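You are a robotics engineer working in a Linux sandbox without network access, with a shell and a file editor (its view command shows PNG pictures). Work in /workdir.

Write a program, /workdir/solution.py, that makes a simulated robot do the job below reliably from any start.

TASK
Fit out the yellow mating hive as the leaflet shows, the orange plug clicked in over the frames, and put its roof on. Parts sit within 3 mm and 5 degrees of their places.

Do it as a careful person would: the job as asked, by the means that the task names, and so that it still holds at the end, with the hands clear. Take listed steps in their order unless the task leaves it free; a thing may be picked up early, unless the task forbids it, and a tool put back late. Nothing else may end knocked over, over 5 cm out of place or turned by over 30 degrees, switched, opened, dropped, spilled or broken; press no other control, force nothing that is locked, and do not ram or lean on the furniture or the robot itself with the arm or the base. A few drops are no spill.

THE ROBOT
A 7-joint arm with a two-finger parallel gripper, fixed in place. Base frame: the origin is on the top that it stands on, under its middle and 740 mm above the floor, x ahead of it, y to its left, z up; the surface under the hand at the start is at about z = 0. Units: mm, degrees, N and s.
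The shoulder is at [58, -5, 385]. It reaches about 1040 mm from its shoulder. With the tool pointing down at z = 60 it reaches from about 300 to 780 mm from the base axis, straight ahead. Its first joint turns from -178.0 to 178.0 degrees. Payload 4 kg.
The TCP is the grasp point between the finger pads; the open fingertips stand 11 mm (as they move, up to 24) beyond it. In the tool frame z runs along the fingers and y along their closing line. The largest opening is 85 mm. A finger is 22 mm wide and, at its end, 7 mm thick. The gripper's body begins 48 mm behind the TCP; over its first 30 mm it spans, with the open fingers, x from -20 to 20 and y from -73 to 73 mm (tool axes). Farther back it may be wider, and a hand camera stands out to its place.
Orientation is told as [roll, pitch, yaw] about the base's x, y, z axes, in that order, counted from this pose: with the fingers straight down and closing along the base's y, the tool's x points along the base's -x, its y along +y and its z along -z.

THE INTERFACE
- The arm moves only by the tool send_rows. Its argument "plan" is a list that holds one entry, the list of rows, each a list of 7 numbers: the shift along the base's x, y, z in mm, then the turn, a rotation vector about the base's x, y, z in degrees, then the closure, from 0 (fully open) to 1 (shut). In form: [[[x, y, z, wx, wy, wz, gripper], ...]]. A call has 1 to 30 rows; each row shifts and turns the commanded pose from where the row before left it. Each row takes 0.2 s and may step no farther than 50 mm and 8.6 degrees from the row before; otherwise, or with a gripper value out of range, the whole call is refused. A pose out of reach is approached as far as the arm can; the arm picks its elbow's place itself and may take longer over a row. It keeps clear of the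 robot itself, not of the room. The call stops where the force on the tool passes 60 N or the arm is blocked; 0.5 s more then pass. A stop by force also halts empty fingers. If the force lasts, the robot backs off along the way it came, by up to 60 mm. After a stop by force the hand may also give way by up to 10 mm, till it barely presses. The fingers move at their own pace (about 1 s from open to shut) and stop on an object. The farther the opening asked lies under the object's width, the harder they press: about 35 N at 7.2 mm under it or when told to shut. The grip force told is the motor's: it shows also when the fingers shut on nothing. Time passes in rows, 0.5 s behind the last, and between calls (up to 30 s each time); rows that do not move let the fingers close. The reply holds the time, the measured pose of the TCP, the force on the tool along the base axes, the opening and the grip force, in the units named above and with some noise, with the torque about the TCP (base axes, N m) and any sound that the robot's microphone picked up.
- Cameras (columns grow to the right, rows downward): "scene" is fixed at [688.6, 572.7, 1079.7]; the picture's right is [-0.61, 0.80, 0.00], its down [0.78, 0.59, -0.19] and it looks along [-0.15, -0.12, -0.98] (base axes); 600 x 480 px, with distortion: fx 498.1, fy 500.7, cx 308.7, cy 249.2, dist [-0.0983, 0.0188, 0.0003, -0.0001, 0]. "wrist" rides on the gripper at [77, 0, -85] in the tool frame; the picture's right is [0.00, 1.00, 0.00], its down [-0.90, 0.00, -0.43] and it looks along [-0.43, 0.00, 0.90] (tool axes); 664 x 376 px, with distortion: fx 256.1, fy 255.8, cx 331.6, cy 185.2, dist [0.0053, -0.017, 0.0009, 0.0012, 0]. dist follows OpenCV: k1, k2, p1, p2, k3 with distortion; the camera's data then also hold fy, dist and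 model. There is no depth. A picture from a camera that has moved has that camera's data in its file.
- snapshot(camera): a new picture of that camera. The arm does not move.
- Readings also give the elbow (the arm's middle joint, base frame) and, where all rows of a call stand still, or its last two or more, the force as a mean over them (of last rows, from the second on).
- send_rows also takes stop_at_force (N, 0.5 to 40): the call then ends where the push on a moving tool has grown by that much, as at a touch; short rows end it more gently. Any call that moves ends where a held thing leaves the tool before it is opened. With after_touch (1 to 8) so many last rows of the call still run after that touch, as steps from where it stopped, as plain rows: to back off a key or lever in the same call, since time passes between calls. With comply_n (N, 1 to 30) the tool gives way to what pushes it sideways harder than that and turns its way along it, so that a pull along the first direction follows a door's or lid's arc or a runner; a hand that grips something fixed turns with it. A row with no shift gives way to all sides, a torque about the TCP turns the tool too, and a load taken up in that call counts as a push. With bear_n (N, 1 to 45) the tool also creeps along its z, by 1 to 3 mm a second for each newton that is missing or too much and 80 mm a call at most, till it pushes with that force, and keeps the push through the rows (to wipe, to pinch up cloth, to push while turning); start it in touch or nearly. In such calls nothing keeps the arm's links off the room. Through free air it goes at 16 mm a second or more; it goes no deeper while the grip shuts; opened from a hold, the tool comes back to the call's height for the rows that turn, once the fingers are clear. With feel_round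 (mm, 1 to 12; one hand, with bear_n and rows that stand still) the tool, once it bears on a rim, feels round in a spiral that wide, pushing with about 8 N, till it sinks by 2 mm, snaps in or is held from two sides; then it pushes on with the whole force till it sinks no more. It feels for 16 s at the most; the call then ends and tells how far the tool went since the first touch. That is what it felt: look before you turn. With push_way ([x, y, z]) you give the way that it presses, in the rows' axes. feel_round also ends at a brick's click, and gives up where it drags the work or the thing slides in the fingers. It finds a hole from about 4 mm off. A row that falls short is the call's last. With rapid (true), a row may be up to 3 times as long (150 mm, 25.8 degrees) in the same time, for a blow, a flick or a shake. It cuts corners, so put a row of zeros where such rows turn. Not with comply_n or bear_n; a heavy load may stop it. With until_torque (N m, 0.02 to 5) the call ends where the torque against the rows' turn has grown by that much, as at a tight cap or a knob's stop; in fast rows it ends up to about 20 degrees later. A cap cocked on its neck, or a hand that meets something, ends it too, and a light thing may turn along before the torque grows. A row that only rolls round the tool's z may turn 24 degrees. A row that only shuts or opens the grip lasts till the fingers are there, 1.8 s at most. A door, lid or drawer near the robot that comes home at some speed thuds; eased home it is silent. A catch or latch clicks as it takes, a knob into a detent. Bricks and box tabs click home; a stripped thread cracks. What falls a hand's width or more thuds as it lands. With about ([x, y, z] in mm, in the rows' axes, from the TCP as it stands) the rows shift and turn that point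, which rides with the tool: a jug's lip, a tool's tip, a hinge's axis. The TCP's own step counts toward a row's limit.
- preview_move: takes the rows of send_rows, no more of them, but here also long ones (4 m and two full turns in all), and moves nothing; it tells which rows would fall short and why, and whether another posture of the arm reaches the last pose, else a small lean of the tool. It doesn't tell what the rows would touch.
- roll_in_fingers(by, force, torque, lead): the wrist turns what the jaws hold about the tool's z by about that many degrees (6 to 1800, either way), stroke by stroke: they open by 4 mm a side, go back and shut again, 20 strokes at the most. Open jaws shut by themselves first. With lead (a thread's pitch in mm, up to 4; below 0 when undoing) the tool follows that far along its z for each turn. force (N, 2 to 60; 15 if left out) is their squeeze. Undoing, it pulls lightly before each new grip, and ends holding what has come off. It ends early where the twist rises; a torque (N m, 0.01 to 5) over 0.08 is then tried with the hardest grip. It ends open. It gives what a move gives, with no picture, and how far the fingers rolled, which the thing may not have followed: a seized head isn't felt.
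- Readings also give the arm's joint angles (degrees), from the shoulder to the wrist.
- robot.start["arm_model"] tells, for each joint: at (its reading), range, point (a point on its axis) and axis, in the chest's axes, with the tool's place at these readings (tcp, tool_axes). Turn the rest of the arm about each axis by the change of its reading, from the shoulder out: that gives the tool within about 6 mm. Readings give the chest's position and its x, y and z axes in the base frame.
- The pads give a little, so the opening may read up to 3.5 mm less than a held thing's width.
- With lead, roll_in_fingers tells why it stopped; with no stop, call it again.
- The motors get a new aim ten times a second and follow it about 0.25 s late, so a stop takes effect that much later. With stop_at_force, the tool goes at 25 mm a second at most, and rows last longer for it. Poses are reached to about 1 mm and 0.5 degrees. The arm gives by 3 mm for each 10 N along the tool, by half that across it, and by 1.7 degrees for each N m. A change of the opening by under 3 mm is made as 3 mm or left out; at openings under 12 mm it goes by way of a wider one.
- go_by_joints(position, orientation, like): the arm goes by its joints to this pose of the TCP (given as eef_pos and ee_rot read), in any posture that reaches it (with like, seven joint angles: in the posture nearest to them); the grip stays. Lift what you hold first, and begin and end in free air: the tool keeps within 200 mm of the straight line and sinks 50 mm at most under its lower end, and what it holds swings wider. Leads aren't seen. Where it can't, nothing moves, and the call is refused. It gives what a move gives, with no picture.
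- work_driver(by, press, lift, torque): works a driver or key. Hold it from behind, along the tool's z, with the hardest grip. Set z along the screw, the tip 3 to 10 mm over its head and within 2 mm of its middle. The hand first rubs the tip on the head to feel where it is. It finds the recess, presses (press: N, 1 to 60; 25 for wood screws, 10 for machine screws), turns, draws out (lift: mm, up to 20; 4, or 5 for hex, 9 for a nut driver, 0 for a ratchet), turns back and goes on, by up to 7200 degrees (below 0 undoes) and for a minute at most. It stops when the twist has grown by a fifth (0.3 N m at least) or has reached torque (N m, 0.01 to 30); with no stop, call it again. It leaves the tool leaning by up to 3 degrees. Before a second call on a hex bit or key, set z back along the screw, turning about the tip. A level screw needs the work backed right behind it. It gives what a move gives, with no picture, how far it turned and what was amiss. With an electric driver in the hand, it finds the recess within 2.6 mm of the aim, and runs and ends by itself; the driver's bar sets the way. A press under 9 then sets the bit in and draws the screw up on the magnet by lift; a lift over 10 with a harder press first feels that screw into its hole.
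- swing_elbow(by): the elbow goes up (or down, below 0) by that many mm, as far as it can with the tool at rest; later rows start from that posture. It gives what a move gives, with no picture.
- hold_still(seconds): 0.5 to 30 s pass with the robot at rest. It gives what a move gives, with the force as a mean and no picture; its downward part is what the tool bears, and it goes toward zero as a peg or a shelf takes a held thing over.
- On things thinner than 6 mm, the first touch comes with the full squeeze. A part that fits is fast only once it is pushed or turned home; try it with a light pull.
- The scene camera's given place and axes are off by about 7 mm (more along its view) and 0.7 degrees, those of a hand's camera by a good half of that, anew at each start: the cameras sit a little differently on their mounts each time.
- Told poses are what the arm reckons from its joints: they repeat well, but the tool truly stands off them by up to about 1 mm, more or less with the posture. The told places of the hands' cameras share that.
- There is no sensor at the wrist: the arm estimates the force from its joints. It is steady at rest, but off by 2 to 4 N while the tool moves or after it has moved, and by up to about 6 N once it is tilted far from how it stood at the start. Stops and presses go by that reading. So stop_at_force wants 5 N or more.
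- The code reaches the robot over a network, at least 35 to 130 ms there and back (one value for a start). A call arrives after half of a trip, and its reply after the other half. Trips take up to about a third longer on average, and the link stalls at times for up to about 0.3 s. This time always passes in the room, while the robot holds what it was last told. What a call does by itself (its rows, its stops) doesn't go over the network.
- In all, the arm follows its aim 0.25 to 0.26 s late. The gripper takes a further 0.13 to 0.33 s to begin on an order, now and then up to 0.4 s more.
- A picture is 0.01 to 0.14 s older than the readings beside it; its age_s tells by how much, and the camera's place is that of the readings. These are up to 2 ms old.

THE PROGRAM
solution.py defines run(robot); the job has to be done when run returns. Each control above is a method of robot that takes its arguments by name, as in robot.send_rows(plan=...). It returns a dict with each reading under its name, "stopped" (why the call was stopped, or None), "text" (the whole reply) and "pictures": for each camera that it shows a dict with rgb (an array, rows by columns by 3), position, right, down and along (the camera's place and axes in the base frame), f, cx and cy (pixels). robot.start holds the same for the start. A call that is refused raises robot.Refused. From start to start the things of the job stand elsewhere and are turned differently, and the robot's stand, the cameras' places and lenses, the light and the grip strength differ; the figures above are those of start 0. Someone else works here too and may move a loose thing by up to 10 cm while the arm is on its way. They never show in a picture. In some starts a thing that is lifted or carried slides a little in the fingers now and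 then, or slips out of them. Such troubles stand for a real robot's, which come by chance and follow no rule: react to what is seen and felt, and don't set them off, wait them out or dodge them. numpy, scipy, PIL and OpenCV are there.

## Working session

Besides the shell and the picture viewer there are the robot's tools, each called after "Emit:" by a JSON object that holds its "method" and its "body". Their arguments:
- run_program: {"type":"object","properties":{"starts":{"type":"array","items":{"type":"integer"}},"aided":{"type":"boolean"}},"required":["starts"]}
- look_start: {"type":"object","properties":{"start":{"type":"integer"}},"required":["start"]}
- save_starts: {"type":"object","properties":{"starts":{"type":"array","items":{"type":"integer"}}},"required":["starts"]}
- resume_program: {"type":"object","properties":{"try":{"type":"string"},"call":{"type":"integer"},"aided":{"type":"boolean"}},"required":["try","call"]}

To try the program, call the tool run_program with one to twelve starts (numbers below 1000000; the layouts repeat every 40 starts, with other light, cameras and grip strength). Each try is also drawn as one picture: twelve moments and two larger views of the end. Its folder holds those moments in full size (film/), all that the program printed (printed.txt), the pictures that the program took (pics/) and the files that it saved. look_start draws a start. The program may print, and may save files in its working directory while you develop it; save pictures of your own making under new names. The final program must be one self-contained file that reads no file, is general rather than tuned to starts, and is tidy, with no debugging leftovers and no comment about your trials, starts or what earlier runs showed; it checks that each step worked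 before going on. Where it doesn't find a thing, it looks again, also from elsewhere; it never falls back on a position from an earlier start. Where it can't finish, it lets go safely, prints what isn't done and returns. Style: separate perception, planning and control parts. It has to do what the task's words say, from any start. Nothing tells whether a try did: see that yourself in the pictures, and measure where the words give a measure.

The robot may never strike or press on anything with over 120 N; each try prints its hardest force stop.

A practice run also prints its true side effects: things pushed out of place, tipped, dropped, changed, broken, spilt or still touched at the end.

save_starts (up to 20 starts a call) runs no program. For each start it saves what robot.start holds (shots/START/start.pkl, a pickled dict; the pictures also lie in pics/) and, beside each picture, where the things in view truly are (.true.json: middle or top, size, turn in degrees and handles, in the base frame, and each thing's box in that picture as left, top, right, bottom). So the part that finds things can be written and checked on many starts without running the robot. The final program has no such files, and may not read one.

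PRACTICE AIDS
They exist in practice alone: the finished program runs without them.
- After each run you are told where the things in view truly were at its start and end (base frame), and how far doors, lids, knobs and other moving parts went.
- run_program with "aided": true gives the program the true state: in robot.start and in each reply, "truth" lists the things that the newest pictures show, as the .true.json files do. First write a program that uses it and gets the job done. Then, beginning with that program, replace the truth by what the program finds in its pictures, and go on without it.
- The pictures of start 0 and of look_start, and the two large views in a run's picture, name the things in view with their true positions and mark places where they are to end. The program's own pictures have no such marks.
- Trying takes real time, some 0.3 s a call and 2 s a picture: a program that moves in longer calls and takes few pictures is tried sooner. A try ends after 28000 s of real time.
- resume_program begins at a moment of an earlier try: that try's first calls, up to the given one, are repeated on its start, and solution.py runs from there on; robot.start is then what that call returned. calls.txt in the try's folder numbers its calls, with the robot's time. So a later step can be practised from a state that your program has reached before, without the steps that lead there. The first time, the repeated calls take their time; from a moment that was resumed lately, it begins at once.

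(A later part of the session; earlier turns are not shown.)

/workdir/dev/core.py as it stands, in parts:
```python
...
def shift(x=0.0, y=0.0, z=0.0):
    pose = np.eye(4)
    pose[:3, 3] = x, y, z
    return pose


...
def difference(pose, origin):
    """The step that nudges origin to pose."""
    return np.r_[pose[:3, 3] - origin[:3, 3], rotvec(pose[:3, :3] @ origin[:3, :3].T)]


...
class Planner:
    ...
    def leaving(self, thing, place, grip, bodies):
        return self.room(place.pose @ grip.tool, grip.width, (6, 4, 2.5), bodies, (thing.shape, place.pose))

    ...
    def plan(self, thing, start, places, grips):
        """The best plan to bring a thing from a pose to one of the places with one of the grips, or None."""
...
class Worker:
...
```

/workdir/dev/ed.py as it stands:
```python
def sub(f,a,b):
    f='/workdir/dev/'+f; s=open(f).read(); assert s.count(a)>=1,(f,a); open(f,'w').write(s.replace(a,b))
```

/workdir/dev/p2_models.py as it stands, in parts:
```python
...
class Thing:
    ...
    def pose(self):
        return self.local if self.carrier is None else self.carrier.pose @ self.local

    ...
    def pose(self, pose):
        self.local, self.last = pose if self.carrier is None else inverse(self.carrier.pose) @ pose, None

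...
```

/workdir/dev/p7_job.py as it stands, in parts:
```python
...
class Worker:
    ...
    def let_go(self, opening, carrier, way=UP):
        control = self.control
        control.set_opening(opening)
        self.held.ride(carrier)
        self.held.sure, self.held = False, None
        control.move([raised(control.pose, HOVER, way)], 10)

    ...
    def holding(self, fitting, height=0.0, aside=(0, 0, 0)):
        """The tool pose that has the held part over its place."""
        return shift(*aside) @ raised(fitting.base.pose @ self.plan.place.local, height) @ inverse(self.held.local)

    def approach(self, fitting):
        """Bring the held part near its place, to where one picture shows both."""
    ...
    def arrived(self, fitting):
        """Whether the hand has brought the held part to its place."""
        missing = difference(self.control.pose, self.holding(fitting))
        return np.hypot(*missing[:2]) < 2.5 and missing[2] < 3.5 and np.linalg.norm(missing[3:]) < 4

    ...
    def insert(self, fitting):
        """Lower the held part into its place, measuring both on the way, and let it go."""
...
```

```bash
cd /workdir/dev; cat p7_job.py
```

```text
# =============================================================================
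# The job: looking, taking, placing, and the steps of the leaflet
# =============================================================================

HANG, ROOF_SEAT = 107.8, 101.5  # heights in the hive of the frames' tops and of the roof's lower edge

# A part, the thing that takes it, its seat there, and the places relative to that thing at which it may be let go.
# The first look at the two is taken from one of the `peeks`: steps to the side, along the closing line and along
# the base's y. `sight` tells whether the wrist camera, at a point in the part's frame, sees the part go in.
# `leeway` is how far off the part may seem: most seats hold their parts more closely than a picture can tell.
Fitting = collections.namedtuple("Fitting", "thing base seat places peeks sight leeway",
                                 defaults=[[(0, 0)], lambda camera: True, 4.0])


def fittings_of(kit):
    """The leaflet's steps."""
    def either_way(thing, seat, entry, low, *more, falls=(0,)):
        places = [Place(raised(seat, fall) @ twin, entry - fall, low - fall, fall / 40)
                  for fall in falls for twin in thing.twins]
        return Fitting(thing, kit.hive, seat, places, *more)

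    # The gate is let go with its foot against the wall, a little way into its guides, and slides home.
    slots = [Place(shift(GATE_X, -74.2, GUIDE_TOP - depth) @ turn(x=np.degrees(0.8 / depth)),
                   RIM + 11 - GUIDE_TOP + depth, depth + 7, 12 / depth) for depth in (22, 17, 13, 10, 7)]
    # Where fingers that hold a hanging part well have no room, it slides the last of its way.
    falls, hole = (0, 5.5, 9, 12.5), shift(HOLE_X, 0, 6)
    return [
        Fitting(kit.gate, kit.hive, shift(GATE_X, -74.5, FLOOR) @ turn(x=1.2), slots,
                [(0, -8)], lambda camera: camera[1] < -8),
        either_way(kit.feeder, shift(FEEDER_X, 0, FLOOR), 116, 85),
        either_way(kit.excluder, shift(EXCLUDER_X, 0, HANG), 114, 21, falls=falls),
        *[either_way(frame, shift(x, 0, HANG), 105, 21, falls=falls) for frame, x in zip(kit.frames, FRAME_X[::-1])],
        either_way(kit.board, shift(z=HANG), 25, 11, [(-50, 0), (50, 0)], lambda camera: camera[2] > 75, 3.2),
        Fitting(kit.plug, kit.board, hole, [Place(hole @ turn(z=yaw), 34, 23) for yaw in range(0, 360, 30)],
                [(-45, 0), (45, 0)], lambda camera: camera[2] > 60),
        either_way(kit.roof, shift(z=ROOF_SEAT), 45, 36, [(-130, 0), (130, 0)], lambda camera: camera[2] > 110, 2.5)]


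def nearest_seat(fitting):
    """Of the ways in which a part can sit in its seat, the one that is nearest to how it is turned."""
    seats = [fitting.seat @ twin for twin in fitting.thing.twins]
    return min(seats, key=lambda seat: apart(fitting.base.pose @ seat, fitting.thing.pose)[1])


class Worker:
    def __init__(self, robot):
        self.kit = Kit()
        self.control = Control(robot, self.kit.hand)
        self.planner = Planner(self.control.arm, self.kit)
        self.fittings = fittings_of(self.kit)
        self.held, self.plan = None, None
        self.goal = None  # the tool pose that the hand is making for
        self.home = np.eye(4)  # where the hive belongs, in its own frame

    # ---- getting about

    def router(self):
        load = self.held and (self.held.shape, self.held.local)
        return Router(self.control.arm, self.kit.obstacles(self.kit.hand), min(self.control.opening, 85), load)

    def follow(self, route):
        for leg in route[1]:
            if apart(self.control.pose, leg[-1])[0] > 1 or len(leg) > 1:
                self.control.move(leg)

    def travel(self, end, onward=()):
        """Go through free air to a pose, in a posture from which the arm can follow the poses onward."""
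        self.travel_to_any([(end, onward)])

    def travel_to_any(self, goals):
        """Go to one of the first (pose, poses onward), if possible without a change of posture; its number."""
        control, router = self.control, self.router()
        for number, (end, onward) in enumerate(goals[:12]):
            courses = self.planner.courses(self.held, end @ self.held.local) if self.held else []
            for course in courses[:24] + [None]:
                if route := router.route(control.posture[None], control.pose, end, onward, course):
                    self.follow(route)
                    return number
        route = router.route(control.posture[None], control.pose, router.hub(control.pose))
        if route:
            self.follow(route)
        else:
            control.feel([router.aloft(control.pose, 300)], 15)
        if router.aloft(control.pose, 250)[2, 3] < control.pose[2, 3] + 1:
            for number, (end, onward) in enumerate(goals[:20]):
                for stations, route in router.swings(control.posture, (router.hub(end), control.pose), end, onward):
                    if all(map(control.swing, stations)):
                        self.follow(route)
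                        return number
        raise Trouble("there is no free way")

    # ---- looking

    def visit(self, target, distance, earlier=()):
        """Take a picture of a point with the wrist camera, from elsewhere than the earlier ones."""
        poses = self.planner.vantages(target, distance, self.control.pose, [view.tool for view in earlier])
        self.travel_to_any([(pose, ()) for pose in poses])
        return self.control.look("wrist")

    def calibrate(self, scene):
        """Calibrate both cameras on the hive, which the scene camera has found; whether that has worked."""
        kit, views, sightings = self.kit, [scene], [self.kit.hive.pose]
        for distance in (300, 240, 240):
            views.append(self.visit(kit.hive.centre, distance, views[1:]))
            found = kit.sight_hive(views[-1])
            if found.share < 0.6:
                return False
            sightings.append(found.pose)
            kit.hive.pose = upright(found.pose)
        kit.hive.pose = sightings[0]
        if kit.calibrate(views, sightings):
            for view in views[1:]:
                kit.learn(view)
            kit.update(scene)
            kit.update(self.control.look("scene"))
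        return kit.hive.sure

    def survey(self):
        """Find the things and calibrate the cameras; the arm moves out of the way where that fails."""
        kit, control = self.kit, self.control
        for side in (-25, 50, -25, -25, None):
            scene = control.look("scene")
            kit.update(scene)
            if kit.hive.known and self.calibrate(scene):
                break
            if side is None:
                raise Hopeless("the hive is not to be seen")
            for camera in control.cameras.values():
                camera.reset()
            hub = self.router().hub(control.pose)
            control.feel(through([control.pose, hub, turned_about(hub, control.arm.shoulder, z=side)]))
        for thing in kit.loose():
            if not thing.known and thing is not kit.rest:
                self.hunt(thing)
        kit.mark_bench()

    def review(self, view, target):
        """Bring a thing up to date, and what stands near it, but for the parts that have been fitted."""
        kit, centre = self.kit, target.centre
        for thing in kit.things:
            near = thing.known and thing.shape.distance(carry(inverse(thing.pose), [centre]))[0] < 90
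            if near and (thing is target or not thing.rides(kit.hive)) and kit.track(view, thing) is False:
                thing.doubt()
        kit.learn(view)

    def inspect(self, thing):
        """Find a thing on the table in a close picture, or lose it."""
        views, distance = [], 170 + thing.shape.radius
        while len(views) < 2 and not thing.sure and thing.levelled(thing.pose) is not None \
                and self.planner.vantages(thing.centre, distance, self.control.pose):
            views.append(self.visit(thing.centre, distance, views))
            like = thing.levelled(thing.pose) if thing in (self.kit.hive, self.kit.rack) else None
            found = self.kit.find(views[-1], thing, (thing.centre[:2], 130), like)
            if found.share > 0.55 and (thing not in self.kit.parts or self.kit.plausible(thing, found.pose)):
                thing.pose, thing.sure = self.kit.way_up(views, thing, found.pose), True
                self.review(views[-1], thing)
        if not thing.sure:
            thing.lose()

    def examine(self, site, thing):
        """Look at a place from several sides, till a lost part is found there."""
        kit, views = self.kit, []
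        while len(views) < 5 and not thing.known:
            views.append(self.visit(np.r_[site, 50], 290, views))
            for other in kit.standing():
                kit.track(views[-1], other)
            kit.learn(views[-1], but=(YELLOW, LINER))
            if len(views) >= 3:
                kit.recover(views, site)
        for view, other in itertools.product(views, kit.standing()):
            if not other.sure:
                kit.track(view, other)

    def hunt(self, thing):
        """Look for a lost thing: round its last place, where the scene camera shows its colours, then all over."""
        kit = self.kit
        middle = (kit.hive.pose if kit.hive.known else kit.hive.last)[:3, 3] * (1, 1, 0)
        if thing in kit.parts and thing.last is not None:
            sites = []
            for pose in thing.hints[::-1]:
                site = carry(pose, thing.shape.centre)[:2]
                if not thing.known and all(np.linalg.norm(site - other) > 150 for other in sites):
                    sites.append(site)
                    self.examine(site, thing)
            if not thing.known:
                self.control.feel([self.router().hub(self.control.pose)])
                pose = kit.quest([self.control.look("scene")], thing, middle[:2], 600).best([])[0]
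                if kit.inland(pose[:2, 3]) > -150:
                    self.examine(carry(pose, thing.shape.centre)[:2], thing)
        for back, aside in ((None, None), (250, 200), (250, -200), (0, 250), (-150, 0), (0, -250)):
            if thing.known:
                return
            if back is None:
                kit.spot(self.control.look("scene"), thing)
            else:
                site = middle - back * unit(middle) + aside * np.cross(UP, unit(middle))
                kit.spot(self.visit(site, 430), thing, (site[:2], 380))
            if thing.known:
                self.inspect(thing)

    def locate(self, thing):
        """Make sure of where a part is, and of what is round it."""
        kit = self.kit
        kit.update(self.control.look("scene"))
        for other in dict.fromkeys([thing.carrier or thing, kit.hive] + kit.things):
            needed = other in (thing.carrier or thing, kit.hive)
            if needed and other.known and not other.sure:
                self.inspect(other)
            if not other.known and other.carrier is None and (needed or other.last is not None):
                self.hunt(other)
                other.last = other.last if needed else None
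        if not kit.hive.known:
            raise Missing("the hive is not to be seen")

    def seated(self, fitting):
        thing, base = fitting.thing, fitting.base
        if thing is self.kit.plug and thing.carrier is base and self.control.clicked:
            return True
        return thing.known and thing.sure and base.known \
            and np.less(thing.offset(thing.pose, base.pose @ fitting.seat), (fitting.leeway, 4.8)).all()

    def verify(self, *fittings):
        """Measure parts that should be in their seats, looking from elsewhere where they do not seem to be."""
        kit, views = self.kit, []
        target = np.mean([carry(each.base.pose @ each.seat, each.thing.shape.centre) for each in fittings], 0)
        for fitting in fittings:
            fitting.thing.sure = False
        for number in range(3):
            open_ones = [fitting for fitting in fittings if not self.seated(fitting)]
            if not open_ones:
                return
            views.append(self.visit(target, 230, views) if number or len(fittings) > 1 else self.control.look("wrist"))
            if kit.track(views[-1], kit.hive) is not False:
                for fitting in open_ones:
                    kit.track(views[-1], fitting.thing)
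        for fitting in fittings:
            if not fitting.thing.sure:
                fitting.thing.doubt()

    # ---- taking and placing

    def pinch(self, thing, plan):
        """Close the fingers on a thing; False if it or the hive is no longer where the plan has it."""
        kit, control, way = self.kit, self.control, plan.taking.way
        tool = self.goal = plan.start @ plan.grip.before
        control.set_opening(plan.taking.opening)
        self.travel(raised(tool, HOVER, way), [tool, raised(tool, HOVER, way)] + plan.onward)
        before = {other: other.pose for other in kit.things if other.known}
        self.review(control.look("wrist"), thing)
        if thing.known and not thing.sure:
            thing.doubt()
        if not thing.sure or not all(other.known for other in before) \
                or not all(within(other.pose, before[other], 8, 6) for other in (thing, kit.hive)):
            return False
        tool = thing.pose @ plan.grip.before
        if min(hand_clearance(raised(tool, height, way), plan.taking.opening, kit.obstacles(thing))
               for height in (0, 35)) < -1.5:
            raise Trouble(f"there is no room for the hand at the {thing.name}")
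        control.settle(raised(tool, 35, way))
        if not control.feel([tool], 5, stop_at_force=8):
            control.settle(tool)
        if within(control.pose, tool, 3, 3):
            control.set_opening(0)
            askew = 0.25 * abs(plan.grip.twist)  # a thing turns the last of its way only once it is lifted
            if -min(4.5, 0.8 * plan.grip.width) < control.opening - plan.grip.width < 2.5 + askew:
                return True
            control.set_opening(plan.taking.opening)
        control.move([raised(control.pose, HOVER, way)], 15)
        if thing.astray:
            thing.lose()
        else:
            thing.doubt()
        raise Trouble(f"the {thing.name} could not be gripped")

    def lift(self, thing, plan):
        self.held, self.plan = thing, plan._replace(start=thing.pose)
        thing.carrier, thing.local = self.kit.hand, inverse(plan.grip.tool)
        self.control.move([raised(self.control.aim, HOVER, plan.taking.way)], 10)
        self.goal = plan.place.pose @ plan.grip.tool

    def shunt(self, fitting, sequel):
        """Slide the hive by its rim, well within its place, so that there is a move for a part; whether that helps."""
        control, hive = self.control, self.kit.hive
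        plan = self.planner.shunt(fitting, hive.pose @ self.home, sequel)
        if plan is None or not self.pinch(hive, plan):
            return plan is not None
< truncated lines 289-296 >
...rol.look("wrist"), hive) or stop or within(hive.pose, plan.place.pose, 3, 3):
                    break
        control.set_opening(plan.leaving.opening + 8)
        control.aim = control.pose
        control.move([raised(control.pose, HOVER)], 10)
        hive.sure = False
        self.inspect(hive)
        self.home = inverse(hive.pose if hive.known else hive.last) @ home
        return True

    def gauge(self, base=None):
        """Measure the held part and the thing that takes it in one picture; what `track` says of that thing."""
        view = self.control.look("wrist")
        if not self.kit.gauge(view, self.held) and self.control.opening < max(self.plan.grip.width - 5, 1):
            raise Dropped(f"the {self.held.name} is no longer in the fingers")
        self.kit.learn(view)
        if base is None:
            return None
        seen = self.kit.track(view, self.kit.hive)
        return seen if base is self.kit.hive else self.kit.track(view, base)

    def let_go(self, opening, carrier, way=UP):
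        control = self.control
        control.set_opening(opening)
        self.held.ride(carrier)
        self.held.sure, self.held = False, None
        control.move([raised(control.pose, HOVER, way)], 10)

    def lay_down(self, pose, opening, way=UP):
        """Set the held thing down in a pose."""
        control, thing = self.control, self.held
        self.travel(raised(pose, 30, way) @ inverse(thing.local), [pose @ inverse(thing.local)])
        self.gauge()
        tool = pose @ inverse(thing.local)
        control.settle(raised(tool, 30, way))
        if not control.feel([raised(tool, 6, way)], 4, stop_at_force=8):
            control.feel([raised(tool, -1.5)], 1.5, stop_at_force=6)
        self.let_go(opening, None, way)
        if within(thing.pose, pose, 5, 5):
            thing.pose = pose
        if thing.levelled(thing.pose) is None:
            thing.doubt()

    def holding(self, fitting, height=0.0, aside=(0, 0, 0)):
        """The tool pose that has the held part over its place."""
        return shift(*aside) @ raised(fitting.base.pose @ self.plan.place.local, height) @ inverse(self.held.local)

    def approach(self, fitting):
        """Bring the held part near its place, to where one picture shows both."""
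        kit, control, base, place = self.kit, self.control, fitting.base, self.plan.place
        tool, router = functools.partial(self.holding, fitting), self.router()
        asides = [a * unit(tool()[:3, 1] * (1, 1, 0)) + b * base.pose[:3, 1] for a, b in fitting.peeks]
        asides.sort(key=lambda aside: self.planner.peril(self.held, (base.centre + aside)[:2], router.bodies) - min(
            control.arm.slack(tool(place.entry, aside)), 4 * router.free([tool(place.entry, aside)]), 60) / 60)
        asides, checked = asides + [(0, 0, 0)], False
        for _ in range(5):
            aim = tool()
            if not within(control.pose, tool(place.entry, asides[0]), 15, 8):
                goals = [(tool(place.entry, aside), [tool(place.low), aim]) for aside in asides]
                asides.insert(0, asides.pop(self.travel_to_any(goals)))
            control.settle(tool(place.entry, asides[0]))
            seen = self.gauge(base)
            if not (seen or seen is None and checked):
                control.move([router.aloft(control.pose, 230)])
                kit.update(control.look("scene"))
                kit.track(self.visit(kit.hive.centre, 330), kit.hive)
                checked = kit.hive.sure
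            elif within(tool(), aim, 4, 2.5):
                return control.settle(tool(place.entry, asides[0]))
        raise Trouble(f"the {base.name} is not to be seen under the {self.held.name}")

    def arrived(self, fitting):
        """Whether the hand has brought the held part to its place."""
        missing = difference(self.control.pose, self.holding(fitting))
        return np.hypot(*missing[:2]) < 2.5 and missing[2] < 3.5 and np.linalg.norm(missing[3:]) < 4

    def grope(self, fitting):
        """While the plug's collar rests on the rim of the hole, which it hides, set it down a little to the side."""
        control, tool = self.control, functools.partial(self.holding, fitting)
        for angle in (0, 180, 60, 240, 120, 300):
            if 3.5 <= (control.pose - tool())[2, 3] < 8:
                aside = carry(turn(z=angle), (1.5, 0, 0))
                control.move([raised(control.pose, 5)])
                control.settle(tool(9, aside))
                control.feel([tool(-1.5, aside)], 1.5, stop_at_force=7)
        return self.arrived(fitting)

    def insert(self, fitting):
        """Lower the held part into its place, measuring both on the way, and let it go."""
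        kit, control, thing, base, place = self.kit, self.control, self.held, fitting.base, self.plan.place
        tool, bearing = functools.partial(self.holding, fitting), base.pose[:3, 1] * 1.5 * (thing is kit.gate)
        self.approach(fitting)
        detour = []
        for dodge in (0, 1.6, -1.6, 3.2, -3.2, 0):
            if not control.feel(detour + [tool(place.low)], 5, stop_at_force=8):
                self.gauge(base)
                control.settle(tool(place.low))
                if not control.feel([tool(place.low - 4, bearing), tool(min(place.low - 4, 25), bearing)], 3,
                                    stop_at_force=7):
                    control.feel([tool(-1.5, bearing)], 1.5, stop_at_force=7)
                if not (thing is kit.plug and self.grope(fitting)):
                    self.gauge(base)
                if self.arrived(fitting):
                    self.let_go(self.plan.leaving.opening, base)
                    thing.hints.append(thing.pose)
                    thing.local = thing.seat = nearest_seat(fitting)
                    return
            control.move([raised(control.pose, 12)])
            kit.hive.sure = False
            self.gauge(base)
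            height, aside = max((control.pose - tool())[2, 3], place.low), dodge * base.pose[:3, 1]
            detour = [tool(height - 26, aside)] * int(height - 26 > place.low)
            control.settle(tool(height, aside * len(detour)))
        kit.hive.sure = False
        raise Trouble(f"the {thing.name} does not go in")

    def put_back(self):
        """Set the held thing down where it was taken, or else on whatever is under it."""
        control, plan = self.control, self.plan
        control.feel([self.router().aloft(control.pose, 137)], 5, stop_at_force=15)
        try:
            self.lay_down(plan.start, plan.taking.opening, plan.taking.way)
        except Dropped:
            raise
        except Trouble:
            control.feel([raised(control.pose, -self.held.centre[2])], stop_at_force=6)
            control.set_opening(plan.taking.opening)

    def regain(self, trouble):
        """Get the hand empty and clear after a trouble."""
        if not isinstance(trouble, Dropped):
            self.planner.failures += [self.goal] * (self.goal is not None)
            if self.held is not None:
                with contextlib.suppress(Dropped):
                    self.put_back()
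        if self.held is not None:
            self.held.doubt()
            self.held = None
        self.control.feel([self.router().aloft(self.control.pose, 150)])

    def persist(self, move, *arguments):
        """Make a move again and again while it returns False or meets with trouble."""
        trouble, patience = Trouble("the parts do not stay in their places"), 24
        while patience > 0:
            try:
                self.goal, patience = None, patience - 1
                if move(*arguments) is not False:
                    return
            except Hopeless:
                raise
            except Trouble as error:
                trouble, patience = error, patience - 7 * isinstance(error, Missing)
                self.regain(error)
        raise trouble

    # ---- the steps

    def bring(self, fitting, plan):
        """Carry out a plan that takes a part to its seat or to the table."""
        if self.pinch(fitting.thing, plan):
            fitting.thing.hints = [fitting.thing.pose, fitting.base.pose @ fitting.seat]
            self.lift(fitting.thing, plan)
            if plan.place.local is None:
                self.lay_down(plan.place.pose, plan.leaving.opening)
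            else:
                self.insert(fitting)
                self.verify(fitting)

    def rake(self, thing, stroke):
        """Draw or push a thing along with the shut fingertips."""
        control, start, move = self.control, stroke.start, shift(*(stroke.end - stroke.start)[:3, 3])
        self.goal = start
        control.set_opening(0)
        self.travel(raised(start, HOVER), [start, stroke.end])
        control.settle(raised(start, 40))
        if stroke.bearing:
            control.settle(raised(start, 12))
            control.feel([raised(start, -10)], 1.5, stop_at_force=5)
            control.feel([move @ control.pose], 5, bear_n=3)
        else:
            control.feel([start], 3, stop_at_force=6)
            control.feel([move @ raised(control.pose, 0.5)], 5, stop_at_force=9)
            control.feel([raised(control.pose, -5, unit(move[:3, 3]))])
        control.move([raised(control.pose, HOVER)], 10)
        control.set_opening(60)
        thing.hints.append(move @ thing.pose)
        thing.lose()

    def free(self, fitting):
        """Get a part out into the open; a frame from the rack, or the hive, may have to make room for that."""
        kit, planner, thing, ready = self.kit, self.planner, fitting.thing, self.planner.ready_rests(fitting)
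        neighbours = [other for other in self.fittings if other.thing.carrier is kit.rack and other is not fitting
                      and np.linalg.norm(other.thing.centre - thing.centre) < 150 and not kit.over_hive(thing)]
        if plan := planner.clear_away(thing, ready):
            self.bring(fitting, plan)
            thing.astray = not (thing.known and any(thing.pose[2, :3] @ rest[2, :3] > 0.99 for rest in ready))
        elif stroke := planner.rake(thing, self.control.pose):
            self.rake(thing, stroke)
        else:
            for other in sorted(neighbours, key=lambda other: np.linalg.norm(other.thing.centre - thing.centre)):
                if plan := planner.choose(other, other.thing.handles):
                    self.bring(other, plan)
                    return thing.lose()
            if HIVE.distance(carry(inverse(kit.hive.pose), [thing.centre]))[0] > 160 or not self.shunt(
                    fitting, lambda: planner.clear_away(thing, ready) or planner.rake(thing, self.control.pose)):
                raise Hopeless(f"the {thing.name} cannot be got at")
            thing.lose()

    def advance(self, fitting):
        """One move towards getting a part into its seat; parts that have fallen over the hive come away first."""
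        thing, planner = fitting.thing, self.planner
        self.locate(thing)
        if self.seated(fitting):
            return thing.ride(fitting.base, nearest_seat(fitting))
        strays = [other for other in itertools.takewhile(lambda other: other is not fitting, self.fittings[::-1])
                  if self.kit.over_hive(other.thing) and not self.seated(other)]
        if strays:
            return self.free(max(strays, key=lambda other: other.thing.centre[2]))
        if not thing.known:
            raise Missing(f"the {thing.name} is not to be seen")
        thing.pose = thing.squared(thing.pose)
        plan, over_hive = planner.choose(fitting, thing.handles), self.kit.over_hive(thing)
        if plan is None and (over_hive or thing.astray):
            plan = planner.choose(fitting, thing.handles + thing.spares)
        if plan:
            return self.bring(fitting, plan)
        ready = planner.ready_rests(fitting)
        if over_hive or thing.astray and ready:
            return self.free(fitting)
        if not self.shunt(fitting, lambda: planner.choose(fitting, thing.handles)):
            if not ready:
                raise Hopeless(f"the {thing.name} cannot be brought to its place")
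            thing.astray = True

    def complete(self, fittings):
        """Whether these parts all sit in their seats; if not, a move is made towards that."""
        for a, b in itertools.permutations(self.fittings, 2):
            if a.thing.shape is b.thing.shape and self.seated(a._replace(thing=b.thing)) and not self.seated(a):
                a.thing.swap(b.thing)
        missing = [fitting for fitting in fittings if not self.seated(fitting)]
        if missing:
            self.advance(missing[0])
        return not missing

    def press_plug(self):
        """Press on the plug's head with the shut fingertips."""
        plug, control = self.kit.plug, self.control
        control.set_opening(0)
        pokes = self.planner.pokes(carry(plug.pose, (0, 0, 16)), control.pose, self.kit.obstacles(), 5)
        self.travel_to_any([(raised(tool, 40), [raised(tool, -5)]) for tool in pokes])
        tool = self.goal = raised(control.aim, -40)
        control.settle(raised(tool, 10))
        control.feel([raised(tool, -4)], 1.5, stop_at_force=6)
        control.press(52)
        control.move([raised(tool, 70)])
        control.set_opening(60)

    def fit_plug(self, fittings):
        self.control.clicked = False
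        for _ in range(4):
            self.persist(self.complete, fittings)
            if not self.control.clicked:
                self.persist(self.press_plug)
            self.persist(self.verify, *fittings[-2:])
            if self.control.clicked:
                return
        raise Trouble("the plug does not click in")

    def recheck(self, fittings):
        """Before the hive is covered, put right what has been disturbed in it."""
        self.persist(self.verify, *fittings[1:])
        self.persist(self.complete, fittings)

    def withdraw(self):
        self.control.feel([self.router().aloft(self.control.pose, 260)])

    def steps(self):
        """The steps of the job, as (name, function)."""
        kit, fittings = self.kit, self.fittings
        steps = [("survey", functools.partial(self.persist, self.survey))]
        for count, fitting in enumerate(fittings):
            if fitting.thing is kit.board:
                steps.append(("check of the inside", functools.partial(self.recheck, fittings[:count])))
            step = self.fit_plug if fitting.thing is kit.plug else functools.partial(self.persist, self.complete)
            steps.append((fitting.thing.name, functools.partial(step, fittings[:count + 1])))
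        return steps


def run(robot):
    worker = Worker(robot)
    steps = worker.steps()
    for number, (_, step) in enumerate(steps):
        try:
            step()
        except (Trouble, robot.Refused) as trouble:
            print(f"Stopped: {trouble}. Not done: {', '.join(name for name, _ in steps[number:])}.")
            break
    worker.withdraw()
```

```bash
cd /workdir/dev; cat p6_control.py; cat mk.py; cat build.sh
```

```text
# =============================================================================
# Control: moving the arm, working the fingers, taking pictures
# =============================================================================

class Trouble(Exception):
    """A step has not gone as planned."""


class Dropped(Trouble):
    """The held thing has left the fingers."""


class Missing(Trouble):
    """A thorough search has not found a thing."""


class Hopeless(Trouble):
    """Trying again would not help."""


def ramped_strides(length, top, gain):
    """The lengths of the rows of one call, which grow and shrink by `gain`, and cover at most this length."""
    for count in range(1, 31):
        rank = np.arange(1, count + 1)
        strides = np.minimum(gain * np.minimum(rank, rank[::-1]), top)
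        if strides.sum() >= length:
            break
    return strides * min(length / strides.sum(), 1.0)


class Control:
    """The robot, commanded by poses. `aim` is the commanded pose, and `pose` the measured one."""

    def __init__(self, robot, hand):
        self.robot, self.hand, self.clicked = robot, hand, False
        self.note(robot.start)
        self.aim = self.pose
        self.arm = Kinematics(robot.start["arm_model"], np.array(robot.start["chest position"]))
        self.cameras = {"wrist": Camera([3, 3, 3, 0.4, 0.4, 0.4]), "scene": Camera([8, 8, 12, 0.7, 0.7, 0.7])}
        self.closure = float(np.clip(1 - self.opening / 85, 0, 1))

    def note(self, reading):
        self.reading, self.hand.pose = reading, pose_of_reading(reading)
        self.clicked |= bool(re.search(r"heard:.*(snap|click)", reading.get("text") or ""))

    @property
    def pose(self):
        return self.hand.pose

    @property
    def posture(self):
        return np.array(self.reading["joint angles"], float)

    @property
    def opening(self):
        return self.reading["gripper_width"]

    def send(self, steps, **options):
        rows = [[float(value) for value in step] + [self.closure] for step in steps]
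        self.note(self.robot.send_rows(plan=[rows], **options))
        stop = self.reading["stopped"] or ("out of reach" if "out of reach" in self.reading["text"] else "")
        self.aim = self.pose if stop else functools.reduce(nudged, steps, self.aim)
        if "left the tool" in stop:
            raise Dropped("it slipped out of the fingers")
        return stop

    def feel(self, poses, stride=45.0, **options):
        """Move through the poses, starting and ending gently; why the move was stopped, if it was."""
        path = [self.aim] + list(poses)
        marks = np.cumsum([0] + [max(apart(a, b) * np.array([1, 5.5])) + 1e-6 for a, b in zip(path, path[1:])])
        stretch = max(np.hypot(*self.arm.wrist(pose)[:2]) for pose in path)
        gain, done, stop = np.interp(stretch, (560, 660), (12, 4)), 0.0, ""
        while done < marks[-1] - 1e-7 and not stop:
            places = done + np.cumsum(ramped_strides(marks[-1] - done, stride, gain))
            numbers = np.interp(places, marks, np.arange(len(path))) - 1e-9
            rows = [nudged(path[int(n)], n % 1 * difference(path[int(n) + 1], path[int(n)])) for n in numbers]
            done, stop = places[-1], self.send([difference(b, a) for a, b in zip([self.aim] + rows, rows)], **options)
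        return stop

    def move(self, poses, stride=45.0):
        """Move through free air. If the outstretched arm stalls, it goes on from where it has got to."""
        for _ in range(4):
            path, idle = through([self.aim] + poses, 5), np.array(self.reading["force"])
            stop = self.feel(poses, stride)
            pushed = np.linalg.norm(self.reading["force"] - idle) > 15
            if "blocked" not in stop or pushed or self.arm.slack(self.pose) > 60:
                break
            done = np.argmin([apart(self.pose, pose)[0] for pose in path])
            poses = [shift(*(self.pose - path[done])[:2, 3]) @ pose for pose in path[done:]]
        if not stop and apart(self.pose, poses[-1])[0] > 2:
            stop = self.send([np.zeros(6)])
            self.aim = self.pose
        if self.reading["stopped"] or apart(self.pose, poses[-1])[0] > 12:
            raise Trouble(f"the arm did not get through ({stop})")

    def settle(self, pose):
        """Move straight to a pose, and correct what is missing."""
        self.move([pose], 20)
        for _ in range(2):
            if not within(self.pose, pose, 0.3, 0.15):
                self.aim = self.pose
                self.move([pose])

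    def press(self, most):
        """Push down ever harder, giving way to the sides, till something clicks or the force is reached."""
        idle = np.array(self.reading["force"])
        for _ in range(20):
            force = self.reading["force"] - idle
            if self.clicked or force[2] > most or self.send([np.r_[0.15 * force[:2], -1.5, 0, 0, 0]] * 2):
                break

    def swing(self, posture):
        """Go by the joints to a posture in free air; whether the arm has found a way."""
        pose = self.arm.forward(posture[None])[0][0]
        try:
            self.note(self.robot.go_by_joints(position=pose[:3, 3].tolist(), like=posture.tolist(),
                                              orientation=angles_of_pose(pose).tolist()))
        except self.robot.Refused:
            return False
        self.aim = self.pose
        if self.reading["stopped"]:
            raise Trouble(f"the arm did not get through ({self.reading['stopped']})")
        return True

    def set_opening(self, opening):
        self.closure = float(np.clip(1 - opening / 85, 0, 1))
        self.send([np.zeros(6)])

    def look(self, name):
        self.send([np.zeros(6)])
        return self.view(name, self.robot.snapshot(camera=name)["pictures"][name])

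    def view(self, name, picture):
        tool, opening = self.pose.copy(), round(min(self.opening, 85))
        if name == "wrist":
            axes = np.c_[picture["right"], picture["down"], picture["along"]]
            tool[:3, :3] = Rotation.from_matrix(axes @ WRIST_MOUNT[:3, :3].T).as_matrix()
            self.hand.pose = tool
            hand = [(finger_shape(opening), tool), (knuckle_shape(opening), tool)]
            return View(picture, self.cameras[name], hand, tool)
        robot = [(finger_shape(opening), tool), (palm_shape(opening), tool), (STAND, np.eye(4)), (POLE, np.eye(4))]
        return View(picture, self.cameras[name], robot + self.arm.bodies(self.posture))
# usage: mk.py [state=path] [only=a,b] [exp=file] [save=0]  -> development build of solution.py
import sys,base64,glob,pickle
a=dict(x.split('=') for x in sys.argv[1:])
core=''.join(open(f).read() for f in sorted(glob.glob('/workdir/dev/p[0-9]_*.py')))
key='        found = max(fits, key=merit)\n'; assert core.count(key)==1
core=core.replace(key,key+'        self.debug = fits, np.array([uncovered(view, part.shape, f.pose, RED) for f in fits]), np.array([merit(f) for f in fits])\n')
open('/workdir/dev/core.py','w').write(core)
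st=base64.b64encode(open(a['state'],'rb').read()).decode() if 'state' in a else ''
if st: print('resume at call',pickle.load(open(a['state'],'rb'))['calls'])
s=core+f"\nSTATE={st!r}\nONLY={a['only'].split(',') if 'only' in a else None}\nSAVE={a.get('save','1')}\n"+open('/workdir/dev/hook.py').read()
if 'exp' in a: s+='\n'+open(a['exp']).read()
compile(s,'s','exec'); open('/workdir/solution.py','w').write(s)
#!/bin/bash
cd /workdir/dev; cat p[0-9]_*.py > core.py; cp core.py ../solution.py
```

```bash
cd /workdir/dev; mkdir -p bak41; cp p[0-9]_*.py bak41/; cat > /tmp/e.py <<'EOF'
import sys; sys.path.insert(0,'/workdir/dev')
from ed import sub
f='p7_job.py'
sub(f,'''    def arrived(self, fitting):
        """Whether the hand has brought the held part to its place."""
        missing = difference(self.control.pose, self.holding(fitting))
        return np.hypot(*missing[:2]) < 2.5 and missing[2] < 3.5 and np.linalg.norm(missing[3:]) < 4
''','''    def arrived(self, fitting, aside=(0, 0, 0)):
        """Whether the hand has brought the held part to its place, or at most a given step to the side of it."""
        gaps = [difference(self.control.pose, self.holding(fitting, 0, step)) for step in ((0, 0, 0), aside)]
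        return any(np.hypot(*gap[:2]) < 2.5 and gap[2] < 3.5 and np.linalg.norm(gap[3:]) < 4 for gap in gaps)
''')
sub(f,'''        tool, bearing = functools.partial(self.holding, fitting), base.pose[:3, 1] * 1.5 * (thing is kit.gate)
        self.approach(fitting)
        detour = []
        for dodge in (0, 1.6, -1.6, 3.2, -3.2, 0):
''','''        tool, detour = functools.partial(self.holding, fitting), []
        self.approach(fitting)
        for dodge, lean in zip((0, 1.6, -1.6, 3.2, -3.2, 0), (1.5, 3, 4.5, 1.5, 3, 4.5)):
            bearing = lean * base.pose[:3, 1] * (thing is kit.gate)  # the gate's foot is led along the wall
''')
sub(f,'''                if self.arrived(fitting):
                    self.let_go(self.plan.leaving.opening, base)''','''                if self.arrived(fitting, bearing):
                    self.let_go(self.plan.leaving.opening, base)''')
EOF
python /tmp/e.py; grep -n -i "guide" p2_models.py; ls ../runs/041_start204/*.pkl | head -20; python mk.py state=../runs/041_start204/s_gate.pkl only=gate
```

```text
113:FLOOR, NOTCH, LEDGE, RIM, GUIDE_TOP = 12.0, 96.3, 106.8, 114.0, 52.0
128:        boxes += [(GATE_X + s * 26.5, GATE_X + s * 34.5, -78.5, -74, FLOOR, GUIDE_TOP, LINER),
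129:                  (GATE_X + s * 20, GATE_X + s * 34.5, -82.5, -78.5, FLOOR, GUIDE_TOP, LINER)]
../runs/041_start204/s_191.pkl
../runs/041_start204/s_206.pkl
../runs/041_start204/s_218.pkl
../runs/041_start204/s_373.pkl
../runs/041_start204/s_392.pkl
../runs/041_start204/s_752.pkl
../runs/041_start204/s_checkoftheinside.pkl
../runs/041_start204/s_crownboard.pkl
../runs/041_start204/s_end.pkl
../runs/041_start204/s_excluder.pkl
../runs/041_start204/s_feeder.pkl
../runs/041_start204/s_frame1.pkl
../runs/041_start204/s_frame2.pkl
../runs/041_start204/s_frame3.pkl
../runs/041_start204/s_frame4.pkl
../runs/041_start204/s_gate.pkl
../runs/041_start204/s_plug.pkl
../runs/041_start204/s_roof.pkl
../runs/041_start204/s_survey.pkl
../runs/041_start204/v002.pkl
resume at call 13
```

Emit:
{"method": "resume_program", "body": {"try": "041_start204", "call": 13, "aided": true}}

```text
start 204: the program ran to its end; ended at 142 s after 78 calls; force stops 0; side effects: none; picture: runs/042_start204/film.png
truly, at the start (base frame, mm): yellow mating hive middle [484.0, 467.0, 57.0], turned 178.0 degrees; little comb frame middle [271.0, 561.0, 51.0], turned -177.0 degrees; little comb frame middle [231.0, 559.0, 51.0], turned -177.0 degrees; little comb frame middle [191.0, 557.0, 51.0], turned -177.0 degrees; little comb frame middle [151.0, 554.0, 51.0], turned -177.0 degrees; white queen excluder middle [113.0, 552.0, 55.0], turned -177.0 degrees; red entrance gate middle [2.0, 595.0, 3.0], turned -115.0 degrees; blue bee feeder middle [264.0, 419.0, 45.0], turned 58.0 degrees; plywood crown board middle [775.0, 309.0, 12.0], turned -180.0 degrees; tin hive roof middle [798.0, 516.0, 31.0], turned -174.0 degrees; orange cell plug middle [379.0, 305.0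, 14.0], turned 7.0 degrees; hive leaflet middle [560.0, 118.0, 133.0], turned -179.0 degrees; wooden plug rest middle [230.0, 295.0, 12.0], turned -180.0 degrees
truly, at the end (base frame, mm): yellow mating hive middle [484.0, 466.0, 57.0], turned 178.0 degrees; little comb frame middle [271.0, 561.0, 51.0], turned -177.0 degrees; little comb frame middle [231.0, 559.0, 51.0], turned -177.0 degrees; little comb frame middle [191.0, 557.0, 51.0], turned -177.0 degrees; little comb frame middle [151.0, 554.0, 51.0], turned -177.0 degrees; white queen excluder middle [113.0, 552.0, 55.0], turned -177.0 degrees; red entrance gate middle [538.0, 534.0, 52.0], turned 178.0 degrees; blue bee feeder middle [264.0, 419.0, 45.0], turned 58.0 degrees; plywood crown board middle [775.0, 309.0, 12.0], turned -180.0 degrees; tin hive roof middle [798.0, 516.0, 31.0], turned -174.0 degrees; orange cell plug middle [379.0, 305.0, 14.0], turned 7.0 degrees; hive leaflet middle [560.0, 118.0, 133.0], turned -179.0 degrees
[ 91  142s] END cpu 12 shots 11
```

```bash
cd /workdir/dev; cut -c1-170 ../runs/042_start204/printed.txt | tail -40; python mk.py state=../runs/041_start201/s_gate.pkl only=gate
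```

```text
[ 91  142s] END cpu 12 shots 11
resume at call 14
```

Emit:
{"method": "resume_program", "body": {"try": "041_start201", "call": 14, "aided": true}}

```text
start 201: the program ran to its end; ended at 97 s after 49 calls; force stops 0; side effects: none; picture: runs/043_start201/film.png
truly, at the start (base frame, mm): yellow mating hive middle [507.0, 445.0, 57.0], turned -174.0 degrees; little comb frame middle [302.0, 510.0, 51.0], turned -176.0 degrees; little comb frame middle [262.0, 508.0, 51.0], turned -176.0 degrees; little comb frame middle [222.0, 505.0, 51.0], turned -176.0 degrees; little comb frame middle [182.0, 502.0, 51.0], turned -176.0 degrees; white queen excluder middle [144.0, 500.0, 55.0], turned -176.0 degrees; red entrance gate middle [157.0, 303.0, 3.0], turned -120.0 degrees; blue bee feeder middle [332.0, 370.0, 45.0], turned -1.0 degrees; plywood crown board middle [843.0, 312.0, 12.0], turned -178.0 degrees; tin hive roof middle [805.0, 510.0, 31.0], turned -179.0 degrees; orange cell plug middle [560.0, 286.0, 14.0], turned 115.0 degrees; wooden plug rest middle [230.0, 295.0, 12.0], turned 180.0 degrees; slotted frame holder middle [206.0, 504.0, 15.0], turned -176.0 degrees; hive leaflet middle [517.0, 91.0, 133.0], turned 177.0 degrees
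truly, at the end (base frame, mm): yellow mating hive middle [507.0, 445.0, 57.0], turned -174.0 degrees; little comb frame middle [302.0, 510.0, 51.0], turned -176.0 degrees; little comb frame middle [262.0, 508.0, 51.0], turned -176.0 degrees; little comb frame middle [222.0, 505.0, 51.0], turned -176.0 degrees; little comb frame middle [182.0, 502.0, 51.0], turned -176.0 degrees; white queen excluder middle [144.0, 500.0, 55.0], turned -176.0 degrees; red entrance gate middle [552.0, 520.0, 52.0], turned -174.0 degrees; blue bee feeder middle [332.0, 370.0, 45.0], turned -1.0 degrees; plywood crown board middle [843.0, 312.0, 12.0], turned -178.0 degrees; tin hive roof middle [805.0, 510.0, 31.0], turned -179.0 degrees; orange cell plug middle [560.0, 286.0, 14.0], turned 115.0 degrees; slotted frame holder middle [206.0, 504.0, 15.0], turned -176.0 degrees
[ 63   97s] END cpu 6 shots 7
```

```bash
cd /workdir/dev; cat lg.sh; ls ../runs/042_start204 | head -30; sed -n 1,80p hook.py
```

```text
#!/bin/bash
# lg.sh run from to : condensed log between two call numbers
f=$(ls -d /workdir/runs/$(printf %03d ${1%.*})_start${1#*.})/log.txt
awk -v a=$2 -v b=$3 '{s=substr($0,2,4)+0} s>=a && s<=b' $f | grep -v -E "track.*True sh 0\.[7-9].*moved [0-2]\.[0-9] [0-1]\.[0-9]" | sed -E 's/ +/ /g; s/\[ /[/g; s/\.0? / /g' | cut -c1-${4:-170}
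calls.txt
film
film.png
log.txt
pics
printed.txt
s_end.pkl
s_gate.pkl
solution.py
v015.pkl
v018.pkl
v022.pkl
v036.pkl
v045.pkl
v049.pkl
v056.pkl
v073.pkl
v079.pkl
v086.pkl
v090.pkl


# ---- development hook ----
import time as _time, pickle as _pickle, base64 as _b64, traceback as _tb, zlib as _zlib
np.set_printoptions(precision=1, suppress=True, linewidth=200)
_S = dict(calls=0, w=None, truth=[], shots=0, depth=0, f=None)
def _log(*a, show=False):
    w = _S['w']; s = ' '.join([f"[{_S['calls']:3d} {w.control.reading['time'] if w else 0:4.0f}s]"] + [str(x) for x in a])
    if _S['f'] is None: _S['f'] = open('log.txt', 'w')
    print(s, file=_S['f'], flush=True)
    if show: print(s, flush=True)
class _Robot:
    def __init__(s, r): s.r, s.start, s.Refused = r, r.start, r.Refused
    def __getattr__(s, n):
        f = getattr(s.r, n)
        def g(**k):
            try: out = f(**k)
            except s.Refused as e: _log('   REFUSED', n, e, {a: np.round(b).tolist() for a, b in k.items() if a != 'plan'}, _S['w'].control.posture, _S['w'].control.pose[:3, 3]); raise
            _S['calls'] += 1
            if out.get('truth'): _S['truth'] = out['truth']
            if n == 'snapshot':
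                w = _S['w']; _S['shots'] += 1
                if SAVE: _pickle.dump(dict(cam=k['camera'], pic=out['pictures'][k['camera']], reading={a: b for a, b in w.control.reading.items() if a not in ('pictures',)}, state=_state(w, w.held is None and any(t.last is not None for t in w.kit.things)), truth=out.get('truth')), open(f"v{_S['calls']:03d}.pkl", 'wb'))
            else:
                extra = [l for l in out['text'].splitlines() if not l.startswith('stopped') and any(x in l.lower() for x in ('sound', 'heard', 'short', 'reach', 'click', 'thud', 'slid', 'left the'))]
                if out.get('stopped') or extra: _log('   !', n, {a: b for a, b in k.items() if a != 'plan'}, (out.get('stopped') or '').split(';')[0].replace('the force on the tool changed by as much as was asked','touch'), extra, 'F', out['force'], 'z', out['eef_pos'][2])
                elif n == 'go_by_joints': _log('   swing', np.array(out['joint angles']) - k['like'])
            return out
        return g
def _state(w, pal=True):
    k = w.kit; allt = k.things + [k.hand]
    return dict(pal={n: _zlib.compress(c.palette.astype(np.float16).tobytes(), 1) for n, c in w.control.cameras.items() if pal}, things=[(t.local, None if t.carrier is None else allt.index(t.carrier), t.sure, t.last) for t in allt], bench=k.bench,
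                cams={n: (c.error.copy(), list(c.greys), c.calibrated) for n, c in w.control.cameras.items()}, closure=w.control.closure,
                astray=[t.astray for t in allt], seats=[t.seat for t in allt], hints={i: t.hints for i, t in enumerate(allt)}, held=w.held and allt.index(w.held), model=_S['model'], calls=_S['calls'],
                clicked=w.control.clicked, width=w.plan and w.plan.grip.width, home=w.home)
def _restore(w, s):
    k = w.kit; allt = k.things + [k.hand]
    for t, (l, c, su, la) in zip(k.things, s['things']): t.local, t.carrier, t.sure, t.last = l, None if c is None else allt[c], su, la
    for n, p in s.get('pal', {}).items(): c = w.control.cameras[n]; c.palette[:] = np.frombuffer(_zlib.decompress(p), np.float16).reshape(c.palette.shape)
    for t, x in zip(allt, s.get('astray', ())): t.astray = x
    for t, x in zip(allt, s.get('seats', [t.seat if t.carrier is k.rack else None for t in allt])): t.seat = x
    w.control.clicked = s.get('clicked', False); k.bench = s['bench']; w.control.closure = s['closure']; _S['calls'] = s['calls']
    for n, (e, g, c) in s['cams'].items(): m = w.control.cameras[n]; m.error[:] = e; m.greys = g; m.calibrated = c; m.correct()
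    w.home = s.get('home', w.home); [setattr(allt[i], 'hints', p) for i, p in s['hints'].items()]; w.held = None if s['held'] is None else allt[s['held']]
def _wrap(cls, name, show, quiet=False):
    f = getattr(cls, name)
    def g(self, *a, **k):
        t = _time.process_time(); pre = show(self, a, None, None); _S['depth'] += quiet
        try: r = f(self, *a, **k)
        finally: _S['depth'] -= quiet
        m = show(self, a, r, pre or 0)
        if m and not _S['depth']: _log(f'  {name}', m, f'({_time.process_time() - t:.1f}s)' if _time.process_time() - t > 1.5 else '')
        return r
    setattr(cls, name, g)
def _rel(P, Q): return np.r_[(inverse(Q) @ P)[:3, 3], rotvec(inverse(Q) @ P)]
def _err(t):
    c = [np.array(x['centre']) - t.centre for x in _S['truth'] if x['name'].split()[-1] in t.name.split() and ('rest' in t.name) == ('rest' in x['name'])] if t.known else []
    return f' TRUE{min(c, key=np.linalg.norm)}' if c else ''
def _plan(s, a, r, pre):
    if pre is None: return
    if r is None: return a[0].name + ' None'
    T = r.start @ r.grip.tool; U = r.place.pose @ r.grip.tool
    return f"{a[0].name} cost {r.cost:.1f} w{r.grip.width} gc{r.grip.cost:.1f} tw{r.grip.twist} open {r.taking.opening}/{r.leaving.opening} way {r.taking.way} tilt {np.degrees(np.arccos(-T[2,2])):.0f}->{np.degrees(np.arccos(-U[2,2])):.0f} entry {r.place.entry} {'' if r.onward else 'SWING'}"
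def _gauge(s, a, r, pre):
    if pre is None: return [a[1].pose]
    return f"{a[1].name} {r} pick {s.debug[2].argmax()} sh {s.debug[0][s.debug[2].argmax()].share:.2f} dpart {_rel(a[1].pose, pre[0])} in hive {_rel(a[1].pose, s.hive.pose) if s.hive.known else ''}" + _err(a[1])
def _track(s, a, r, pre):
    if pre is None: _S['fit'] = NO_FIT; return [a[1].pose]
    d = a[1].offset(a[1].pose, pre[0]); t = a[1]
    if a[0].tool is not None or r is False or d[0] > 3: return f"{t.name} {'W' if a[0].tool is not None else 'S'} {r} sh {_S['fit'].share:.2f} n {_S['fit'].count} moved {d[0]:.1f} {d[1]:.1f}" + (f' local {_rel(t.pose, t.carrier.pose)}' if t.carrier else '') + _err(t)
def _refit(s, a, r, pre):
    if pre is not None: _S['fit'] = r
def _find(s, a, r, pre):
    if pre is None: return
    return f"{a[1].name} {'W' if a[0].tool is not None else 'S'} sh {r.share:.2f} n {r.count} " + ('NONE' if r.pose is None else str(carry(r.pose, a[1].shape.centre)))
def _hooks():
    _wrap(Planner, 'stage', lambda s, a, r, pre: _plan(s, [a[0].thing], r, pre), True); _wrap(Planner, 'clear_away', _plan, True); _wrap(Planner, 'rake', lambda s, a, r, pre: pre is not None and str(r and (r[0][:3, 3], r[1][:3, 3])), True); _wrap(Planner, 'plan', _plan); _wrap(Planner, 'shunt', lambda s, a, r, pre: pre is not None and (r and f'{r.cost:.1f} {_rel(r.place.pose, r.start)} at {r.grip.pinch}' or 'None'), True); _wrap(Kit, 'gauge', _gauge, True); _wrap(Kit, 'track', _track, True); _wrap(Kit, 'refit', _refit); _wrap(Kit, 'remeasure', _refit); _wrap(Kit, 'find', _find)
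    def _seek(s, a, r, pre):
        if pre is None: return
        f = r; t = a[1]
```

```bash
cd /workdir/dev; ./lg.sh 42.204 14 95 150; echo ----; ./lg.sh 43.201 14 95 150
```

```text
[15 31s] > inspect gate
[18 36s] find gate W sh 0.94 n 190 [0.4 596.3 3.7] 
[18 36s] plan gate None 
[18 36s] stage gate cost 12.2 w50 gc1.6 tw0 open 68/62 way [0 0 1.] tilt 16->16 entry 30 (2.9s)
[18 36s] > pinch gate
[30 59s] set_opening width 50 F [-1.5, 0.5, -0.7] 
[31 61s] > lay_down 
[36 70s] gauge gate True pick 0 sh 0.85 dpart [0.4 -0.1 -0.1 0.2 -0.3 -0.4] in hive [403.1 133.5 32.8 67.4 40.7 52.2] TRUE[-0 -0.6 0.4] 
[45 81s] > inspect gate
[49 85s] find gate W sh 0.95 n 156 [41.5 356.5 3.6] 
[49 85s] plan gate cost 8.3 w50 gc1.9 tw0 open 68/62 way [0 0 1.] tilt 41->28 entry 80 
[49 85s] > pinch gate
[52 90s] swing [0.6 -0.3 1.2 -0 -0.4 -0.3 0.4]
[64 107s] set_opening width 50 F [-1.2, 0.2, 1.5] 
[65 110s] > insert gate
[73 120s] gauge gate True pick 0 sh 0.88 dpart [0.2 -0.3 0.3 -0.3 -0 -0.2] in hive [-51.8 -81.8 124.8 6.4 0.1 -0.2] TRUE[0.2 -1.6 -0.5] 
[79 128s] gauge gate True pick 0 sh 0.86 dpart [0.1 -0.3 -0.2 -0.3 -0 -0 ] in hive [-51.6 -74.5 59.7 6.1 -0.1 -0.1] TRUE[0.3 -1.2 -0.7] 
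[86 135s] gauge gate True pick 0 sh 0.90 dpart [-0.1 -0.1 -0.2 -0.1 0 0 ] in hive [-51.7 -74 44.1 6.1 -0.1 0.3] TRUE[0.1 -1.6 -0.1] 
[88 139s] > verify gate
[91 142s] END cpu 12 shots 11
----
[14 33s] == gate cpu 1
[16 34s] > inspect gate
[20 40s] find gate W sh 0.89 n 187 [157.1 302.9 3.6] 
[20 40s] track plug rest W True sh 0.88 n 153 moved 6.2 0.1 TRUE[0.3 -1 -0.5] 
[20 40s] plan gate cost 8.3 w50 gc1.9 tw0 open 68/62 way [0 0 1.] tilt 41->28 entry 80 
[20 40s] > pinch gate
[24 48s] swing [0.1 0.1 0.1 0 0 0.1 -0.1]
[36 64s] set_opening width 50.1 F [-0.5, -0.8, 2.6] 
[37 66s] > insert gate
[45 76s] gauge gate True pick 0 sh 0.87 dpart [-0.2 0.8 -0.3 0.3 -0 -0 ] in hive [-51.9 -81.3 124.8 7 -0 -0.2] TRUE[-0.3 -0.1 -0.3] 
[51 84s] gauge gate True pick 0 sh 0.84 dpart [0 0.1 -0.4 0 -0 -0.1] in hive [-52.8 -74.2 58.6 6.6 -0.1 0 ] TRUE[-0 -0.7 -0.5] 
[58 90s] gauge gate True pick 0 sh 0.79 dpart [-0.1 -0.9 -0.2 -0.8 0.1 -0.2] in hive [-52.4 -73.9 42.7 5.8 0.1 -0.2] TRUE[-0.2 -0.7 0.1] 
[60 94s] > verify gate
[63 97s] END cpu 6 shots 7
```

```bash
cd /workdir/dev; cat > x50.py <<'EOF'
_h = Worker.holding
def _biased(self, fitting, height=0.0, aside=(0, 0, 0)):
    return shift(*(fitting.base.pose[:3, 1] * -3.8 * (fitting.thing is self.kit.gate))) @ _h(self, fitting, height, aside)
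Worker.holding = _biased
EOF
python mk.py state=../runs/041_start201/s_gate.pkl only=gate exp=x50.py
```

```text
resume at call 14
```

Emit:
{"method": "resume_program", "body": {"try": "041_start201", "call": 14, "aided": true}}

```text
start 201: the program ran to its end; ended at 97 s after 49 calls; force stops 0; side effects: none; picture: runs/044_start201/film.png
truly, at the start (base frame, mm): yellow mating hive middle [507.0, 445.0, 57.0], turned -174.0 degrees; little comb frame middle [302.0, 510.0, 51.0], turned -176.0 degrees; little comb frame middle [262.0, 508.0, 51.0], turned -176.0 degrees; little comb frame middle [222.0, 505.0, 51.0], turned -176.0 degrees; little comb frame middle [182.0, 502.0, 51.0], turned -176.0 degrees; white queen excluder middle [144.0, 500.0, 55.0], turned -176.0 degrees; red entrance gate middle [157.0, 303.0, 3.0], turned -120.0 degrees; blue bee feeder middle [332.0, 370.0, 45.0], turned -1.0 degrees; plywood crown board middle [843.0, 312.0, 12.0], turned -178.0 degrees; tin hive roof middle [805.0, 510.0, 31.0], turned -179.0 degrees; orange cell plug middle [560.0, 286.0, 14.0], turned 115.0 degrees; wooden plug rest middle [230.0, 295.0, 12.0], turned 180.0 degrees; slotted frame holder middle [206.0, 504.0, 15.0], turned -176.0 degrees; hive leaflet middle [517.0, 91.0, 133.0], turned 177.0 degrees
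truly, at the end (base frame, mm): yellow mating hive middle [507.0, 445.0, 57.0], turned -174.0 degrees; little comb frame middle [302.0, 510.0, 51.0], turned -176.0 degrees; little comb frame middle [262.0, 508.0, 51.0], turned -176.0 degrees; little comb frame middle [222.0, 505.0, 51.0], turned -176.0 degrees; little comb frame middle [182.0, 502.0, 51.0], turned -176.0 degrees; white queen excluder middle [144.0, 500.0, 55.0], turned -176.0 degrees; red entrance gate middle [552.0, 520.0, 52.0], turned -174.0 degrees; blue bee feeder middle [332.0, 370.0, 45.0], turned -1.0 degrees; plywood crown board middle [843.0, 312.0, 12.0], turned -178.0 degrees; tin hive roof middle [805.0, 510.0, 31.0], turned -179.0 degrees; orange cell plug middle [560.0, 286.0, 14.0], turned 115.0 degrees; slotted frame holder middle [206.0, 504.0, 15.0], turned -176.0 degrees
[ 63   96s] END cpu 5 shots 7
```

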